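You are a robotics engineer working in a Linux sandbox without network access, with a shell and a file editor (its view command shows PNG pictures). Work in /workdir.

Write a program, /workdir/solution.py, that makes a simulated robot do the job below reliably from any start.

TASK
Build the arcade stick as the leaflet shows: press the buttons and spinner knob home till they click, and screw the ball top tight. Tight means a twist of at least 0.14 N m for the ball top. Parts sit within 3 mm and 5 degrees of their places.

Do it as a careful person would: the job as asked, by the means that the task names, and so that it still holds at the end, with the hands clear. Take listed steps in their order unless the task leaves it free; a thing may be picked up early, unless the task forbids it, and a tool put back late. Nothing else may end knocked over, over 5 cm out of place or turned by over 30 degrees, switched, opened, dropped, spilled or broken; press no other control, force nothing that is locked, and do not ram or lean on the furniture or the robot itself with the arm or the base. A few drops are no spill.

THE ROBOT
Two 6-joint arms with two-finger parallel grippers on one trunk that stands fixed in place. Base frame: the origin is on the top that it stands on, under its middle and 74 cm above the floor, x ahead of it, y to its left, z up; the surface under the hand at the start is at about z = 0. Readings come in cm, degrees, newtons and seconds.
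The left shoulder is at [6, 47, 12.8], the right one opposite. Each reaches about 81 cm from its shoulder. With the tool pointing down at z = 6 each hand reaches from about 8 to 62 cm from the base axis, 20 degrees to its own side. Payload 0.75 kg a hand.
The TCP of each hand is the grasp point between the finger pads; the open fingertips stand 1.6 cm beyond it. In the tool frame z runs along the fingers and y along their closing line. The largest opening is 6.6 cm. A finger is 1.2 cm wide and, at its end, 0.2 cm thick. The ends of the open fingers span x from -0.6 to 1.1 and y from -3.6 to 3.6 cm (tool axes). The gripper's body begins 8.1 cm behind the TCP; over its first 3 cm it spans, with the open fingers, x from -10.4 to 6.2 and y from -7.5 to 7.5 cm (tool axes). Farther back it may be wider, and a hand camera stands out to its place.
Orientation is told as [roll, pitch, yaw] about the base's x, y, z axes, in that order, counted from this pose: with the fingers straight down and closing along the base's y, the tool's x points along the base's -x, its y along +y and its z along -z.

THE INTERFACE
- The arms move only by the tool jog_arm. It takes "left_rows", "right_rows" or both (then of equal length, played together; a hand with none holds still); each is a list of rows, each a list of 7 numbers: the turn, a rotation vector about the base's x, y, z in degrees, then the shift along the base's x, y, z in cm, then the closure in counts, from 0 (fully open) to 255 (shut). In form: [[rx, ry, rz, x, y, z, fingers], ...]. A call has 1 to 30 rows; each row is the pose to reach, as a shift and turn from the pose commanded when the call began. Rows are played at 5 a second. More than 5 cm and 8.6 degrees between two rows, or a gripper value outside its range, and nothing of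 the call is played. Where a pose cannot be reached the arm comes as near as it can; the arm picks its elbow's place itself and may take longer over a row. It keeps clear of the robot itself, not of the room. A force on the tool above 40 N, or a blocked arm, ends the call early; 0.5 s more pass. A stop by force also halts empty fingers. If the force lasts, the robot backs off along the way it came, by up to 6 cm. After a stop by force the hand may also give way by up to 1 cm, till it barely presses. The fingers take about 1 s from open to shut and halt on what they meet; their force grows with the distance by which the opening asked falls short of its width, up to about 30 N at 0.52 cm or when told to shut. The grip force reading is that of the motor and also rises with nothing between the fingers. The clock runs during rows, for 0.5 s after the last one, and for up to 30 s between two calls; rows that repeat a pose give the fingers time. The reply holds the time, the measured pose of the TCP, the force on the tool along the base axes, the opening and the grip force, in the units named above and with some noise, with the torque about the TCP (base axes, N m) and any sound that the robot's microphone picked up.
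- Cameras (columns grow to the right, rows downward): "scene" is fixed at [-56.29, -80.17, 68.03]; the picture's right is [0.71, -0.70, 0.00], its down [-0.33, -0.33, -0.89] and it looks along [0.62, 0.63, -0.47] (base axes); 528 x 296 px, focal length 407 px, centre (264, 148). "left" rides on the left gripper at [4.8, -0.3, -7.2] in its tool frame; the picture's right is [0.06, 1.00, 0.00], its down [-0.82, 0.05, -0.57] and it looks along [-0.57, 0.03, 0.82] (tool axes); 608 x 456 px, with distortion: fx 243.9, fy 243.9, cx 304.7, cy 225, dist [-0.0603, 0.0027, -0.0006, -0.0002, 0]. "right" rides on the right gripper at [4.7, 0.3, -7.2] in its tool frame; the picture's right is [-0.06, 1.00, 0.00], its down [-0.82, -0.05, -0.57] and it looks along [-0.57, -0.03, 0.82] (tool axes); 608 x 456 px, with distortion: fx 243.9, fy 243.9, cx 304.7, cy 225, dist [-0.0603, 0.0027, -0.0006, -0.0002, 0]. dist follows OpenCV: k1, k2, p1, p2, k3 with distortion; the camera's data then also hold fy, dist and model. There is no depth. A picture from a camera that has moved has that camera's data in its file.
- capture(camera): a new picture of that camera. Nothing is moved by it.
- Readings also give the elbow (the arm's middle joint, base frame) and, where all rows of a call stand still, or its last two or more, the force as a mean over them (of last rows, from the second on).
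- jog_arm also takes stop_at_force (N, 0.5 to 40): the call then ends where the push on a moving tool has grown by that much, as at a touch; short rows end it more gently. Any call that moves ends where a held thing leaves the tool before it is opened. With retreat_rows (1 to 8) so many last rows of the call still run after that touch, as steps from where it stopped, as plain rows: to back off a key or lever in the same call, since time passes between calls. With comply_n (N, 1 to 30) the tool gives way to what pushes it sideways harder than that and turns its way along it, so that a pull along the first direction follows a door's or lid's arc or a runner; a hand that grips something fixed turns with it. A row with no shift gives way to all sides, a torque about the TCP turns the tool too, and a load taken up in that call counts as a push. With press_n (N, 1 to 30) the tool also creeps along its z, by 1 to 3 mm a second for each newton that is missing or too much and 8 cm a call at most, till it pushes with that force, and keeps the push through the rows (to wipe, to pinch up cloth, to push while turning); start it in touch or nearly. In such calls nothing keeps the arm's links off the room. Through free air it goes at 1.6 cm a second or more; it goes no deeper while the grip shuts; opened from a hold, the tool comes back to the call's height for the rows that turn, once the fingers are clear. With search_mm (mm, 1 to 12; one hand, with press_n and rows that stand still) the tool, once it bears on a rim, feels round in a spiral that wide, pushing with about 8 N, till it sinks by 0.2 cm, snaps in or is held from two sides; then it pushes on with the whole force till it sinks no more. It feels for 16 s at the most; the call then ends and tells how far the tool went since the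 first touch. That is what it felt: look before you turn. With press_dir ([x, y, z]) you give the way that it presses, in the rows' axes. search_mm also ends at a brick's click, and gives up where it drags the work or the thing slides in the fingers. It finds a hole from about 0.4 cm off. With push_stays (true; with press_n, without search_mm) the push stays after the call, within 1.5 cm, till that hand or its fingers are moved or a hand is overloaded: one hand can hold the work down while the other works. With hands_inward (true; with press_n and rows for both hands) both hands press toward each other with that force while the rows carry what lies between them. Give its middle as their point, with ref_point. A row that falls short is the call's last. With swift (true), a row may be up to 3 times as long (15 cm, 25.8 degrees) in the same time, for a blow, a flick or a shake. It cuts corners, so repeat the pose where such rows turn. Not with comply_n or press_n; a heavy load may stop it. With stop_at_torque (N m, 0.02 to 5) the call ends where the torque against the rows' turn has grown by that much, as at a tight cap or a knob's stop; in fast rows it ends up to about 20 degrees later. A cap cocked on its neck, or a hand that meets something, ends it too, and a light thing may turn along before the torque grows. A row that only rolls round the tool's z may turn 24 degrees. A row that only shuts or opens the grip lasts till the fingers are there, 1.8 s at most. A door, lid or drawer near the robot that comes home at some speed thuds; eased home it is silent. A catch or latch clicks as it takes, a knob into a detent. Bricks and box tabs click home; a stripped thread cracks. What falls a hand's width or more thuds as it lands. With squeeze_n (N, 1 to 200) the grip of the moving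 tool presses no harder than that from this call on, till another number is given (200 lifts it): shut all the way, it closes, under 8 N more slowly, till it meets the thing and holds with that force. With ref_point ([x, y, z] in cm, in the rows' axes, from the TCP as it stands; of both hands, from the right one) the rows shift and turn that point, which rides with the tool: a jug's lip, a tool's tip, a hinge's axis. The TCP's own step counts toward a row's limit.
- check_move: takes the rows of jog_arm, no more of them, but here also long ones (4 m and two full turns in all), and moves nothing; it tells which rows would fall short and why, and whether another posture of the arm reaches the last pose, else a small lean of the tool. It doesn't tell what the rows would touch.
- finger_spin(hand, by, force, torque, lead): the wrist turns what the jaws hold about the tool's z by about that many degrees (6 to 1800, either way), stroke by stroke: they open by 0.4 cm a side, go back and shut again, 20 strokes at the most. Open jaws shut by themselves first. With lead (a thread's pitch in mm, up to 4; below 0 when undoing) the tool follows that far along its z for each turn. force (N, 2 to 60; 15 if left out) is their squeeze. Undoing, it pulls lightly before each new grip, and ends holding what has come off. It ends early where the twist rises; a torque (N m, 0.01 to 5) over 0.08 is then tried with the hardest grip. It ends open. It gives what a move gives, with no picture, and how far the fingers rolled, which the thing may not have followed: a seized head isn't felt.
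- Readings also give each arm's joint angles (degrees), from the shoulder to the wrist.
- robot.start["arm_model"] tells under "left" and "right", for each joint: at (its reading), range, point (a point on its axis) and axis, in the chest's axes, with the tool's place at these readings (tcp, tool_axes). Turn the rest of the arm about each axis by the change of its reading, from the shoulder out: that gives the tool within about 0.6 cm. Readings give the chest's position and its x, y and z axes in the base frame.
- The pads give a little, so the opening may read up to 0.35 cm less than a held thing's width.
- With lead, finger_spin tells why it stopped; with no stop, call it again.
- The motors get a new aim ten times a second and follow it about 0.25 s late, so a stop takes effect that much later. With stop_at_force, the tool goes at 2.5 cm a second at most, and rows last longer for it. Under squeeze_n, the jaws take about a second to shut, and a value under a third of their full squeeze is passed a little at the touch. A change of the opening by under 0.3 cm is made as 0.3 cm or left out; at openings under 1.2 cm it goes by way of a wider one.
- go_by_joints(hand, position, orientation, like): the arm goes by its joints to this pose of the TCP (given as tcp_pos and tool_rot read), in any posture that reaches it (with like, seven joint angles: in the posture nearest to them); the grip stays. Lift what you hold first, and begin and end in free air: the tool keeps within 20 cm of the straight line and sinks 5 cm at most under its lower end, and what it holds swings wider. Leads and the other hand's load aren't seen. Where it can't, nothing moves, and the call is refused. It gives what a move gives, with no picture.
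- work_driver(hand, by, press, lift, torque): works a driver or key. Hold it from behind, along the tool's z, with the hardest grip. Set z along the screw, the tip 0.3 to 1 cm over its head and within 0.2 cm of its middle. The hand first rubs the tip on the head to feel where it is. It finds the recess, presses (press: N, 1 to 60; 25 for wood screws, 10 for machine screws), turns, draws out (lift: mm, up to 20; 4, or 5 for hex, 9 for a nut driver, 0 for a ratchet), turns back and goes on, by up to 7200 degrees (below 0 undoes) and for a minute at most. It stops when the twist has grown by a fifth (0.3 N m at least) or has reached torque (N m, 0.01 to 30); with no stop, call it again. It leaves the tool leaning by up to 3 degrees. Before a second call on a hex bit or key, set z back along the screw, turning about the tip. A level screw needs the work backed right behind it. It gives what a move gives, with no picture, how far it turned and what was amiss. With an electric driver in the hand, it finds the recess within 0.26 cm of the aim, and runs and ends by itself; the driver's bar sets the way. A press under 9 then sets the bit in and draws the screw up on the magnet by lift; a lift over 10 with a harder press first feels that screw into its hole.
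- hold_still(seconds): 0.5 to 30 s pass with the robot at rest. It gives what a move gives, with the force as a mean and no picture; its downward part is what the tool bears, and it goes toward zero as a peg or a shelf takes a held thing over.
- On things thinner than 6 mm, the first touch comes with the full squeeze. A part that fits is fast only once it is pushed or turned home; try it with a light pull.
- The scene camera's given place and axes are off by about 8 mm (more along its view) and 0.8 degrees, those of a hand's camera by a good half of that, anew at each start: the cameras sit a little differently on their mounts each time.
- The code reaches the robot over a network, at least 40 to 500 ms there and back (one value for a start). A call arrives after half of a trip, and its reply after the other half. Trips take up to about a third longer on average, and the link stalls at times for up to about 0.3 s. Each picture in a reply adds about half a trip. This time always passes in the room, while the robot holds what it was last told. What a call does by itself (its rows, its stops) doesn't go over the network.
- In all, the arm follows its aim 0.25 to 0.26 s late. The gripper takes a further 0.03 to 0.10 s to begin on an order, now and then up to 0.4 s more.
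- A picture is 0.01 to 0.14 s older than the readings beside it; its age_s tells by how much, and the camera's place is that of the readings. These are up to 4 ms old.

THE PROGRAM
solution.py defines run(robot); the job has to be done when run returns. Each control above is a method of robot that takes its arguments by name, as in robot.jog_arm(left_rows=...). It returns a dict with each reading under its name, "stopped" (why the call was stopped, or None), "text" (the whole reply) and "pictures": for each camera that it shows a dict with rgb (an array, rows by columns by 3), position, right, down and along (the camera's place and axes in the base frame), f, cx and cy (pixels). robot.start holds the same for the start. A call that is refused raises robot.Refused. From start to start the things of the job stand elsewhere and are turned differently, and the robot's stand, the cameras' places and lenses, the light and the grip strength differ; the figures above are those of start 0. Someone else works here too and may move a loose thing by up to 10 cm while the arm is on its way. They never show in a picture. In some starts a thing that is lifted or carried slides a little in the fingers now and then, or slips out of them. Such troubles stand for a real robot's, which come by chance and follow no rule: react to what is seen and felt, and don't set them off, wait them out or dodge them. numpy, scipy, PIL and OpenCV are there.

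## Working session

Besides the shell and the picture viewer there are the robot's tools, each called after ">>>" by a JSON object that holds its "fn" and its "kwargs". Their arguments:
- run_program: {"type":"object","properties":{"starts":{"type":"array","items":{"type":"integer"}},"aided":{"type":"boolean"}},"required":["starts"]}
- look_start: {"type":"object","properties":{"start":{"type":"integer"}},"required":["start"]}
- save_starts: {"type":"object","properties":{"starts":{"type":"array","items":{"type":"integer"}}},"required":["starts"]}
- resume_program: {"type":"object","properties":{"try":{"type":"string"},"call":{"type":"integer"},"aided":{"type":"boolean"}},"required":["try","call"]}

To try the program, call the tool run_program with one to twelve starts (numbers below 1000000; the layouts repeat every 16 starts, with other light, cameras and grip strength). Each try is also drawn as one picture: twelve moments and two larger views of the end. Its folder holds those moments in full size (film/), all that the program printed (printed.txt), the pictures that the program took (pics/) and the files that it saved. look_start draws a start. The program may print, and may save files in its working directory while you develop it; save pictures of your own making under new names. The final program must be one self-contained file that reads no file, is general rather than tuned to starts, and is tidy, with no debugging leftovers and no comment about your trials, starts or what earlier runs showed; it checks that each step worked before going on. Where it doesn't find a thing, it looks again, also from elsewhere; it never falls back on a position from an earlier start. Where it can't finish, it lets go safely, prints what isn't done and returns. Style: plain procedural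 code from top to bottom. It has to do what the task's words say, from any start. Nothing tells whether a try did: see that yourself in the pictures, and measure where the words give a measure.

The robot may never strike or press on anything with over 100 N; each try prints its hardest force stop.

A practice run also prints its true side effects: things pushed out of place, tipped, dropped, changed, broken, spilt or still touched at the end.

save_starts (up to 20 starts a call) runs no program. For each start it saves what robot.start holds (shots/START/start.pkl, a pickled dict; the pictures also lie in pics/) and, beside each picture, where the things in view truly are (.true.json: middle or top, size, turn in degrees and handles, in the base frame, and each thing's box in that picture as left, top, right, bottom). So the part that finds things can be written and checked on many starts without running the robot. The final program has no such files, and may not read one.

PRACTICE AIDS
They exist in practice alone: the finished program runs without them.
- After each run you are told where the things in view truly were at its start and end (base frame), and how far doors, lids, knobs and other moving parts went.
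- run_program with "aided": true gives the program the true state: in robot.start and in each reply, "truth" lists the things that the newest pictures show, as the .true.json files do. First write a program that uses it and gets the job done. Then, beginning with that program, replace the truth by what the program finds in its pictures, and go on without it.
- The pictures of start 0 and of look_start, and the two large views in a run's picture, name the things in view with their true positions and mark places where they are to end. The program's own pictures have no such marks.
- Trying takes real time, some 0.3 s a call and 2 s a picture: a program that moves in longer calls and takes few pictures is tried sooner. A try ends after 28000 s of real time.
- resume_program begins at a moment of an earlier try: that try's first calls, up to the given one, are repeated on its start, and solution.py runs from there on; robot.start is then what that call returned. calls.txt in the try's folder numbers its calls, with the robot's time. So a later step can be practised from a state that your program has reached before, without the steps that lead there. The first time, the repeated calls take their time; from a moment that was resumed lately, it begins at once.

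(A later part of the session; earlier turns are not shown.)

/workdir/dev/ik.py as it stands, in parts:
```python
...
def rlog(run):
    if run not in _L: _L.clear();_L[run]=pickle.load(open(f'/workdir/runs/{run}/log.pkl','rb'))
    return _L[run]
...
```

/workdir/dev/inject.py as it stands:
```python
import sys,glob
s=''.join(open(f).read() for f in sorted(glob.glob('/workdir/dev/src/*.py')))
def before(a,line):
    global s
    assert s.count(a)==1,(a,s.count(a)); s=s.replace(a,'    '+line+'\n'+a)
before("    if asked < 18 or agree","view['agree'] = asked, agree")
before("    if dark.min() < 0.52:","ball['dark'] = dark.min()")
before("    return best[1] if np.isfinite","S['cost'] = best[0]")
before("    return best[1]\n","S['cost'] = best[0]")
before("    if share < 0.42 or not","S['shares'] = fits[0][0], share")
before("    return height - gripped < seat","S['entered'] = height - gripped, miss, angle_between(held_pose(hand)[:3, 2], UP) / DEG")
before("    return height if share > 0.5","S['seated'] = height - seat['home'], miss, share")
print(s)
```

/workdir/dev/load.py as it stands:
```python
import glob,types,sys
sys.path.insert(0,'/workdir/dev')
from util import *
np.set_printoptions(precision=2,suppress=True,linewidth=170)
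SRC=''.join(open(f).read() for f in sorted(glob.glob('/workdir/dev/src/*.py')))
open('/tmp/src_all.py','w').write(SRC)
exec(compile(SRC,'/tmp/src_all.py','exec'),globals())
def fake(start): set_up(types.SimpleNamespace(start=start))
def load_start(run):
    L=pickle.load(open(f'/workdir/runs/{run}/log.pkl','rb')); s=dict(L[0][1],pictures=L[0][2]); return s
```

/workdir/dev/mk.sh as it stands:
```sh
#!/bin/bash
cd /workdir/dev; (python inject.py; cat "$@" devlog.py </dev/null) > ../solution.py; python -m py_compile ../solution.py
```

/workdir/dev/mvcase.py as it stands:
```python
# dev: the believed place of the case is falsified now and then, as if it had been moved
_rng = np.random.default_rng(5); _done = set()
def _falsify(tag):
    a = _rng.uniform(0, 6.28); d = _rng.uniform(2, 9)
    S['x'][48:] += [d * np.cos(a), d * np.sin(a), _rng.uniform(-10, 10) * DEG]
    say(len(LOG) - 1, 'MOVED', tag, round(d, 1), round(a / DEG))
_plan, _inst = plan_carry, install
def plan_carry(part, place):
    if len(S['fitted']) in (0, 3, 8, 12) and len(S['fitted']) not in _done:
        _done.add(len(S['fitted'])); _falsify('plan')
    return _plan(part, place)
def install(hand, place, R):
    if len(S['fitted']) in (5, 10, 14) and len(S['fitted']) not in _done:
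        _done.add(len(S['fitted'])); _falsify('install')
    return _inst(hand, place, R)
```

>>> {"fn": "resume_program", "kwargs": {"try": "031_start109", "call": 575, "aided": true}}

```text
start 109: the program ran to its end; ended at 1689 s after 78 calls; force stops 0; side effects: none; picture: runs/033_start109/film.png
truly, at the start (base frame, cm): arcade stick case middle [26.1, -6.0, 4.6], turned -4.0 degrees; shaft sleeve middle [21.9, 26.0, 1.3], turned -50.0 degrees; dust washer middle [41.9, 32.1, 2.1], turned -106.0 degrees; large arcade button middle [41.4, -46.8, 1.2], turned 9.0 degrees; large arcade button middle [23.1, -31.7, 1.2], turned -156.0 degrees; large arcade button middle [50.8, -39.3, 1.2], turned -156.0 degrees; large arcade button middle [28.7, -21.8, 1.2], turned 94.0 degrees; large arcade button middle [39.9, -22.6, 1.2], turned 90.0 degrees; large arcade button middle [32.0, -46.6, 1.2], turned 91.0 degrees; large arcade button middle [49.9, -20.8, 1.2], turned 129.0 degrees; large arcade button middle [30.3, -28.8, 1.2], turned -52.0 degrees; small arcade button middle [23.4, 38.7, 1.2], turned -88.0 degrees; small arcade button middle [34.8, 13.0, 1.2], turned 176.0 degrees; small arcade button middle [41.7, 17.2, 1.2], turned -56.0 degrees; small arcade button middle [48.3, 5.2, 1.2], turned 168.0 degrees; spinner knob middle [37.1, 46.0, 0.9], turned -101.0 degrees
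truly, at the end (base frame, cm): arcade stick case middle [26.1, -6.0, 4.6], turned -4.0 degrees; shaft sleeve middle [16.2, -6.5, 6.9], turned -81.0 degrees; dust washer middle [16.2, -6.5, 5.7], turned -156.0 degrees; large arcade button middle [36.0, -9.6, 5.2], turned 140.0 degrees; large arcade button middle [36.3, -5.7, 5.2], turned 176.0 degrees; large arcade button middle [29.0, -4.6, 5.2], turned -128.0 degrees; large arcade button middle [28.7, -8.5, 5.2], turned 77.0 degrees; large arcade button middle [32.6, -4.8, 5.2], turned 40.0 degrees; large arcade button middle [32.4, -8.7, 5.2], turned -140.0 degrees; large arcade button middle [25.0, -9.6, 5.2], turned 143.0 degrees; large arcade button middle [25.3, -5.7, 5.2], turned -41.0 degrees; small arcade button middle [36.7, 0.3, 5.2], turned -85.0 degrees; small arcade button middle [29.3, 0.8, 5.2], turned -138.0 degrees; small arcade button middle [33.0, 0.6, 5.2], turned -23.0 degrees; small arcade button middle [25.7, 1.1, 5.2], turned -149.0 degrees; spinner knob middle [16.1, 1.3, 6.8], turned 76.0 degrees
```

```bash
cd /workdir/dev; export OMP_NUM_THREADS=1; ./sy 033_start109 0 999 130 | grep -v 'see_held ok\|see_hole\|rolled: 120' | head -16; python - <<'E'
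from ik import *
L=rlog('033_start109');h='right'
print([(round(L[n][2][h+'_tcp_pos'][2]-L[n-1][2][h+'_tcp_pos'][2],1),round(L[n][2]['time_s']-L[n-1][2]['time_s'])) for n,l in enumerate(L) if l[0]=='finger_spin' and L[n-1][0]!='capture'])
E
./mk.sh mvcase.py; tail -c 300 ../solution.py
```

```text
0 choose (ball, red, ball) red ball [11.4 17.7 1.6] L0 up1.00 m0.85 s13 v1.0
0 plan_carry (left, tilt, 7, 7, side, 0.0, roll, 0, 52, array([21.67, -1.83, 5.5 , 1.21])) 4.1
2 keep_case_in_sight ok (175, 122)
9 pick_up OK 3.26 red ball [11.3 17.7 1.6] L0 up1.00 m0.90 s17 v1.0 (spinn, [16.1, 1.3, 6.8], 0)
15 see_underside True [-0.13 -0.01 -0.99] lean 55 []
25 choose (ball, red, ball) red ball [21.7 -1.8 7.1] L5.5 up1.00 m0.90 s6 v1.0
25 plan_carry (right, tilt, 0, 0, side, 0.0, roll, 29, -15, None) 0.5
36 pick_up OK 3.23 red ball [21.7 -1.8 7.1] L5.5 up1.00 m0.92 s19 v1.0 (small, [25.7, 1.1, 5.2], 0)
41 see_underside True [ 0. 0.12 -0.99] lean 63 []
51 enter OK [3.11 0.07 0.18]
 74 finger_spin {hand: right, by: 120, force: 15, torque: 0.25, lead: 1.0} fingers rolled: 7.0 strokes: 2 stopped: the twist at th
77 see_seated OK [-0.01 0.03 0.99] (shaft, [16.2, -6.5, 6.9], 0)
77 do_step ===== OK (ball, red, ball)
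[(0.0, 23), (-0.0, 23), (-0.1, 23), (-0.1, 23), (0.0, 23), (-0.1, 23), (-0.0, 23), (-0.0, 23), (-0.0, 23), (-0.0, 24), (-0.0, 24), (0.0, 21)]
ion: say(traceback.format_exc()); print(traceback.format_exc()[-600:])
    pickle.dump(LOG, open('log.pkl', 'wb'))
trace('has_fallen', lambda r, *a: [r])
trace('take_back', lambda r, h, *a: [is_holding(h), S['reply'][h + '_opening']])
trace('seek_case', lambda r, h: [S['x'][48:] * [1, 1, 1 / DEG]])
```

>>> {"fn": "run_program", "kwargs": {"starts": [129,135,138], "aided": true}}

```text
start 129: the program ran to its end; ended at 1972 s after 812 calls; force stops 0; side effects: none; picture: runs/034_start129/film.png
truly, at the start (base frame, cm): arcade stick case middle [34.8, -8.0, 4.6], turned -90.0 degrees; dust washer middle [44.3, 22.3, 2.1], turned -92.0 degrees; large arcade button middle [37.6, -31.6, 1.2], turned 102.0 degrees; large arcade button middle [31.6, -30.5, 1.2], turned 148.0 degrees; large arcade button middle [29.9, -37.5, 1.2], turned -128.0 degrees; large arcade button middle [26.9, -44.1, 1.2], turned -157.0 degrees; large arcade button middle [12.9, -23.3, 1.2], turned -71.0 degrees; large arcade button middle [44.4, -40.1, 1.2], turned 169.0 degrees; large arcade button middle [58.7, -35.5, 1.2], turned 127.0 degrees; large arcade button middle [33.9, -44.7, 1.2], turned -174.0 degrees; small arcade button middle [18.1, -5.4, 1.2], turned -173.0 degrees; small arcade button middle [48.5, 3.5, 1.2], turned -158.0 degrees; small arcade button middle [28.8, 28.7, 1.2], turned 127.0 degrees; small arcade button middle [15.3, 2.6, 1.2], turned -80.0 degrees; spinner knob middle [13.4, 29.5, 0.9], turned 21.0 degrees; ball top middle [29.6, 16.4, 1.6], turned -4.0 degrees
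truly, at the end (base frame, cm): arcade stick case middle [34.7, -7.9, 4.6], turned -90.0 degrees; dust washer middle [33.5, 1.9, 5.7], turned -93.0 degrees; large arcade button middle [34.9, -7.1, 5.2], turned 124.0 degrees; large arcade button middle [36.3, -10.7, 5.2], turned -66.0 degrees; large arcade button middle [36.4, -14.4, 5.2], turned -98.0 degrees; large arcade button middle [32.4, -10.7, 5.2], turned -13.0 degrees; large arcade button middle [32.5, -14.4, 5.2], turned -157.0 degrees; large arcade button middle [35.8, -18.1, 5.2], turned -95.0 degrees; large arcade button middle [31.9, -18.1, 5.2], turned -129.0 degrees; small arcade button middle [41.7, -7.1, 5.2], turned 136.0 degrees; small arcade button middle [41.7, -10.7, 5.2], turned 140.0 degrees; small arcade button middle [41.8, -14.4, 5.2], turned 51.0 degrees; small arcade button middle [41.8, -18.1, 5.2], turned 140.0 degrees; spinner knob middle [41.3, 2.5, 6.8], turned 45.0 degrees; ball top middle [33.5, 1.9, 9.9], turned 46.0 degrees; peg board middle [44.0, 22.5, 1.2], turned -92.0 degrees

start 135: the program ran to its end; ended at 1690 s after 824 calls; force stops 0; side effects: none; picture: runs/034_start135/film.png
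truly, at the start (base frame, cm): arcade stick case middle [27.5, 9.7, 4.6], turned -90.0 degrees; shaft sleeve middle [34.3, 51.0, 1.3], turned 131.0 degrees; dust washer middle [40.4, 38.7, 2.1], turned -114.0 degrees; large arcade button middle [9.9, 13.5, 1.2], turned 107.0 degrees; large arcade button middle [12.4, -25.9, 1.2], turned -170.0 degrees; large arcade button middle [13.7, -15.5, 1.2], turned 101.0 degrees; large arcade button middle [33.3, -17.3, 1.2], turned -38.0 degrees; large arcade button middle [42.8, 22.8, 1.2], turned 73.0 degrees; large arcade button middle [19.0, -22.7, 1.2], turned 20.0 degrees; large arcade button middle [34.1, -27.8, 1.2], turned -130.0 degrees; large arcade button middle [16.3, -33.0, 1.2], turned 54.0 degrees; small arcade button middle [23.8, 43.2, 1.2], turned -71.0 degrees; small arcade button middle [27.5, 36.4, 1.2], turned 128.0 degrees; small arcade button middle [30.5, 47.4, 1.2], turned 178.0 degrees; small arcade button middle [43.4, 12.9, 1.2], turned 7.0 degrees; ball top middle [18.3, 54.3, 1.6], turned 125.0 degrees
truly, at the end (base frame, cm): arcade stick case middle [27.5, 9.8, 4.6], turned -90.0 degrees; dust washer middle [26.3, 19.6, 5.7], turned -133.0 degrees; large arcade button middle [27.7, 10.6, 5.2], turned -172.0 degrees; large arcade button middle [28.4, -0.4, 5.2], turned 172.0 degrees; large arcade button middle [29.0, 7.0, 5.2], turned 102.0 degrees; large arcade button middle [29.0, 3.3, 5.2], turned -7.0 degrees; large arcade button middle [25.1, 7.0, 5.2], turned 61.0 degrees; large arcade button middle [25.1, 3.3, 5.2], turned 12.0 degrees; large arcade button middle [23.8, 10.6, 5.2], turned -122.0 degrees; large arcade button middle [24.5, -0.4, 5.2], turned 52.0 degrees; small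 arcade button middle [34.4, -0.5, 5.2], turned -127.0 degrees; small arcade button middle [34.4, 6.9, 5.2], turned 89.0 degrees; small arcade button middle [34.4, 3.2, 5.2], turned 83.0 degrees; small arcade button middle [34.5, 10.5, 5.2], turned 1.0 degrees; spinner knob middle [34.1, 20.1, 6.8], turned -53.0 degrees; ball top middle [26.3, 19.6, 9.9], turned 91.0 degrees

start 138: the program ran to its end; ended at 2217 s after 1159 calls; force stops 0; side effects: none; picture: runs/034_start138/film.png
truly, at the start (base frame, cm): arcade stick case middle [23.7, 1.2, 4.6], turned 108.0 degrees; shaft sleeve middle [43.2, 26.0, 1.3], turned -133.0 degrees; dust washer middle [42.6, 41.7, 2.1], turned -97.0 degrees; large arcade button middle [21.8, -38.7, 1.2], turned -68.0 degrees; large arcade button middle [27.9, -24.2, 1.2], turned 1.0 degrees; large arcade button middle [54.7, -30.9, 1.2], turned 38.0 degrees; large arcade button middle [46.2, -20.8, 1.2], turned 68.0 degrees; large arcade button middle [45.0, 11.3, 1.2], turned 168.0 degrees; large arcade button middle [43.3, -5.8, 1.2], turned 159.0 degrees; large arcade button middle [35.6, -23.9, 1.2], turned -158.0 degrees; large arcade button middle [17.2, -22.9, 1.2], turned -71.0 degrees; small arcade button middle [31.8, 28.9, 1.2], turned 70.0 degrees; small arcade button middle [18.0, 30.1, 1.2], turned 69.0 degrees; small arcade button middle [57.8, 33.3, 1.2], turned -3.0 degrees; small arcade button middle [46.0, 21.1, 1.2], turned 156.0 degrees; spinner knob middle [26.7, 51.0, 0.9], turned 132.0 degrees
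truly, at the end (base frame, cm): arcade stick case middle [23.6, 1.1, 4.6], turned 107.0 degrees; shaft sleeve middle [27.6, -7.9, 6.9], turned 179.0 degrees; dust washer middle [27.6, -7.9, 5.7], turned 10.0 degrees; large arcade button middle [23.4, 11.7, 5.2], turned -39.0 degrees; large arcade button middle [27.3, 1.4, 5.2], turned -10.0 degrees; large arcade button middle [23.9, 8.0, 5.2], turned 77.0 degrees; large arcade button middle [20.2, 6.8, 5.2], turned 134.0 degrees; large arcade button middle [25.0, 4.4, 5.2], turned 10.0 degrees; large arcade button middle [21.2, 3.3, 5.2], turned -143.0 degrees; large arcade button middle [19.6, 10.6, 5.2], turned -112.0 degrees; large arcade button middle [23.6, 0.3, 5.2], turned -76.0 degrees; small arcade button middle [17.1, -1.7, 5.2], turned 91.0 degrees; small arcade button middle [16.1, 1.7, 5.2], turned 37.0 degrees; small arcade button middle [15.0, 5.3, 5.2], turned 118.0 degrees; small arcade button middle [13.9, 8.8, 5.2], turned 92.0 degrees; spinner knob middle [20.3, -10.8, 6.8], turned 122.0 degrees
```

```bash
cd /workdir/dev; for r in 129 135 138; do echo "## $r ok=$(grep -c '===== OK' ../runs/034_start$r/say.txt)"; ./sy 034_start$r 0 9999 100 | grep -E 'MOVED|seek_case|survey|FAIL|Error|left the tool|thud|plan_turn' | grep -v 'enter FAIL 0' | sed 's/keep_case_in_sight/kc/; s/seek_case/seek/' | cut -c1-48 | tr '\n' ';' | cut -c1-1900; echo; done
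```

```text
## 129 ok=16
44 survey True [ 35.34 -8.42 269.3 ] [54.96 -5.6;44 MOVED plan 7.7 290;47 kc FAIL (40, 6);51 seek [ 35.3 -8.39 269.28];51 pick_up FAIL 4.81 None (ball , [29.6, 16.4, 1;53 pick_up FAIL 4.81 None (ball , [29.6, 16.4, 1;169 MOVED plan 2.4 103;180 kc FAIL (189, 77);184 seek [ 35.29 -8.44 269.29];263 MOVED install 2.3 147;266 kc FAIL (163, 17);270 seek [ 35.28 -8.42 269.31];371 MOVED plan 6.6 360;373 kc FAIL (30, 6);377 seek [ 35.3 -8.41 269.31];377 pick_up FAIL 4.24 None (small, [18.1, -5.4, ;504 MOVED install 8.8 157;506 kc FAIL (186, 10);510 seek [ 35.31 -8.42 269.37];579 MOVED plan 4.7 304;582 kc FAIL (47, 17);585 seek [ 35.32 -8.41 269.27];585 pick_up FAIL 4.86 None (spinn, [13.4, 29.5, ;708 MOVED install 2.4 243;710 kc FAIL (203, 37);713 seek [ 35.25 -8.42 269.27];

## 135 ok=16
44 survey True [ 27.11 9.57 269.92] [48.27 -0.21;44 MOVED plan 7.7 290;47 kc FAIL (62, 16);55 seek [ 29.68 2.36 270.23];55 pick_up FAIL 4.79 None (large, [9.9, 13.5, 1.;57 kc FAIL (59, 26);65 seek [ 29.68 2.36 270.23];65 pick_up FAIL 4.79 None (large, [9.9, 13.5, 1.;67 kc FAIL (249, 38);75 seek [ 29.68 2.36 270.23];75 pick_up FAIL 4.79 None (large, [9.9, 13.5, 1.;116 survey True [ 27.09 9.56 269.89] [48.27 -0.2;228 MOVED plan 2.4 103;241 kc FAIL (163, 56);245 seek [ 27.09 9.5 269.84];283 pick_up FAIL 4.86 None (large, [33.6, -24.6,;285 pick_up FAIL 4.86 None (large, [33.6, -24.6,;330 MOVED install 2.3 147;332 kc FAIL (172, 21);339 seek [ 27.11 9.49 269.9 ];437 MOVED plan 6.6 360;479 survey True [ 27.08 9.53 269.85] [48.27 -0.2;502 enter FAIL [-0.34 0.24 14.73];575 MOVED install 8.8 157;577 kc FAIL (132, 8);581 seek [ 27.07 9.57 269.84];646 MOVED plan 4.7 304;648 kc FAIL (82, 7);653 seek [ 27.05 9.53 269.79];653 pick_up FAIL 4.86 None (large, [23.8, 10.5, ;725 MOVED install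 2.4 243;727 kc FAIL (201, 60);733 seek [ 27.07 9.51 269.78];

## 138 ok=16
44 survey True [ 23.27 1.11 107.94] [51.59 -1.25;44 MOVED plan 7.7 290;46 kc FAIL (127, 24);49 seek [ 23.28 1.07 107.99];49 pick_up FAIL 4.8 None (large, [17.2, -22.9, 1;163 MOVED plan 2.4 103;176 kc FAIL (166, 61);183 seek [ 22.62 3.41 105.71];186 kc FAIL (178, 70);194 seek [ 22.62 3.41 105.71];197 kc FAIL (176, 65);205 seek [ 22.62 3.41 105.71];208 kc FAIL (178, 69);216 seek [ 22.62 3.41 105.71];268 survey True [ 23.23 1.13 107.92] [51.59 -1.2;308 plan_turn (right, tilt, 0, 49, side, 0.0, ro;312 pick_up FAIL 4.8 None (large, [46.2, -20.8, ;359 MOVED install 2.3 147;361 kc FAIL (107, 16);370 seek [ 23.27 1.17 107.96];463 pick_up FAIL 4.84 None (ball , [32.5, 33.1, ;521 MOVED plan 6.6 360;523 kc FAIL (243, 32);527 seek [ 23.25 1.11 107.91];527 pick_up FAIL 4.25 None (small, [31.8, 28.9, ;607 MOVED install 8.8 157;634 kc FAIL (228, 10);640 seek [ 23.25 1.11 107.93];707 MOVED plan 4.7 304;742 kc FAIL (150, 48);747 seek [ 23.33 1.12 107.95];799 enter FAIL [3.34 0.25 0.13];814 enter FAIL [3.48 0.65 1.99];841 MOVED install 2.4 243;881 pick_up FAIL 5.42 None (dust , [46.0, 22.9, ; 901 {press_n: 3} stop: the held thing left the ;903 see_held FAIL [0.1 0.1] [ 0.54 -0.01 1.76] l;906 see_seated FAIL [0.06 0. 0.16] (shaft, [27.8;934 plan_turn (left, tilt, -28, 42, side, 0.0, r;960 kc FAIL (23, 14);964 seek [ 23.17 1.14 107.99];966 kc FAIL (26, 13);970 seek [ 23.19 1.14 107.99];980 plan_turn (left, tilt, -14, 49, side, 0.0, r;1013 plan_turn (left, tilt, -14, 0, side, 0.0, r;
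```

```bash
cd /workdir/dev; ls; wc -l src/*; cat final.sh; cat mk.sh; ls /workdir /workdir/tries 2>/dev/null | head -50
```

```text
an1.py
an2.py
an3.py
an4.py
ba.pkl
ba.py
base.py
devlog.py
drop.py
drop2.py
e1.py
e2.py
e3.py
ed.py
ent.pkl
err.py
err2.py
final.sh
fing.py
held.pkl
hist.py
ik.py
inject.py
knob.pkl
lay.pkl
lay.py
load.py
mk.sh
mkset.py
mksur.py
mvcase.py
neutral.pkl
prof.py
res.py
set
sm
src
src_025
src_026
src_028
src_030
sur
sy
t1.py
t10.py
t11.py
t12.py
t13.py
t14.py
t15.py
t16.py
t17.py
t18.py
t19.py
t2.py
t20.py
t21.py
t22.py
t23.py
t24.py
t25.py
t26.py
t27.py
t28.py
t29.py
t3.py
t30.py
t31.py
t32.py
t33.py
t34.py
t35.py
t36.py
t37.py
t38.py
t39.py
t4.py
t40.py
t41.py
t42.py
t43.py
t44.py
t45.py
t46.py
t47.py
t48.py
t49.py
t5.py
t50.py
t51.py
t52.py
t53.py
t54.py
t55.py
t6.py
t60.py
t61.py
t62.py
t7.py
t8.py
t9.py
util.py
x10.py
x11.py
x12.py
x20.py
x21.py
x4.py
x5.py
x6.py
x7.py
x8.py
x9.py
xcommon.py
   72 src/00_head.py
   50 src/01_parts.py
  226 src/10_geometry.py
  289 src/20_vision.py
   77 src/22_outline.py
   84 src/24_room.py
  298 src/26_detect.py
  199 src/28_plan.py
  173 src/30_motion.py
  126 src/40_look.py
  406 src/50_work.py
 2000 total
#!/bin/bash
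cd /workdir/dev; cat src/*.py > ../solution.py; python -m py_compile ../solution.py; rm -rf ../__pycache__
#!/bin/bash
cd /workdir/dev; (python inject.py; cat "$@" devlog.py </dev/null) > ../solution.py; python -m py_compile ../solution.py
/workdir:
__pycache__
dev
pics
runs
shots
solution.py
start0
```

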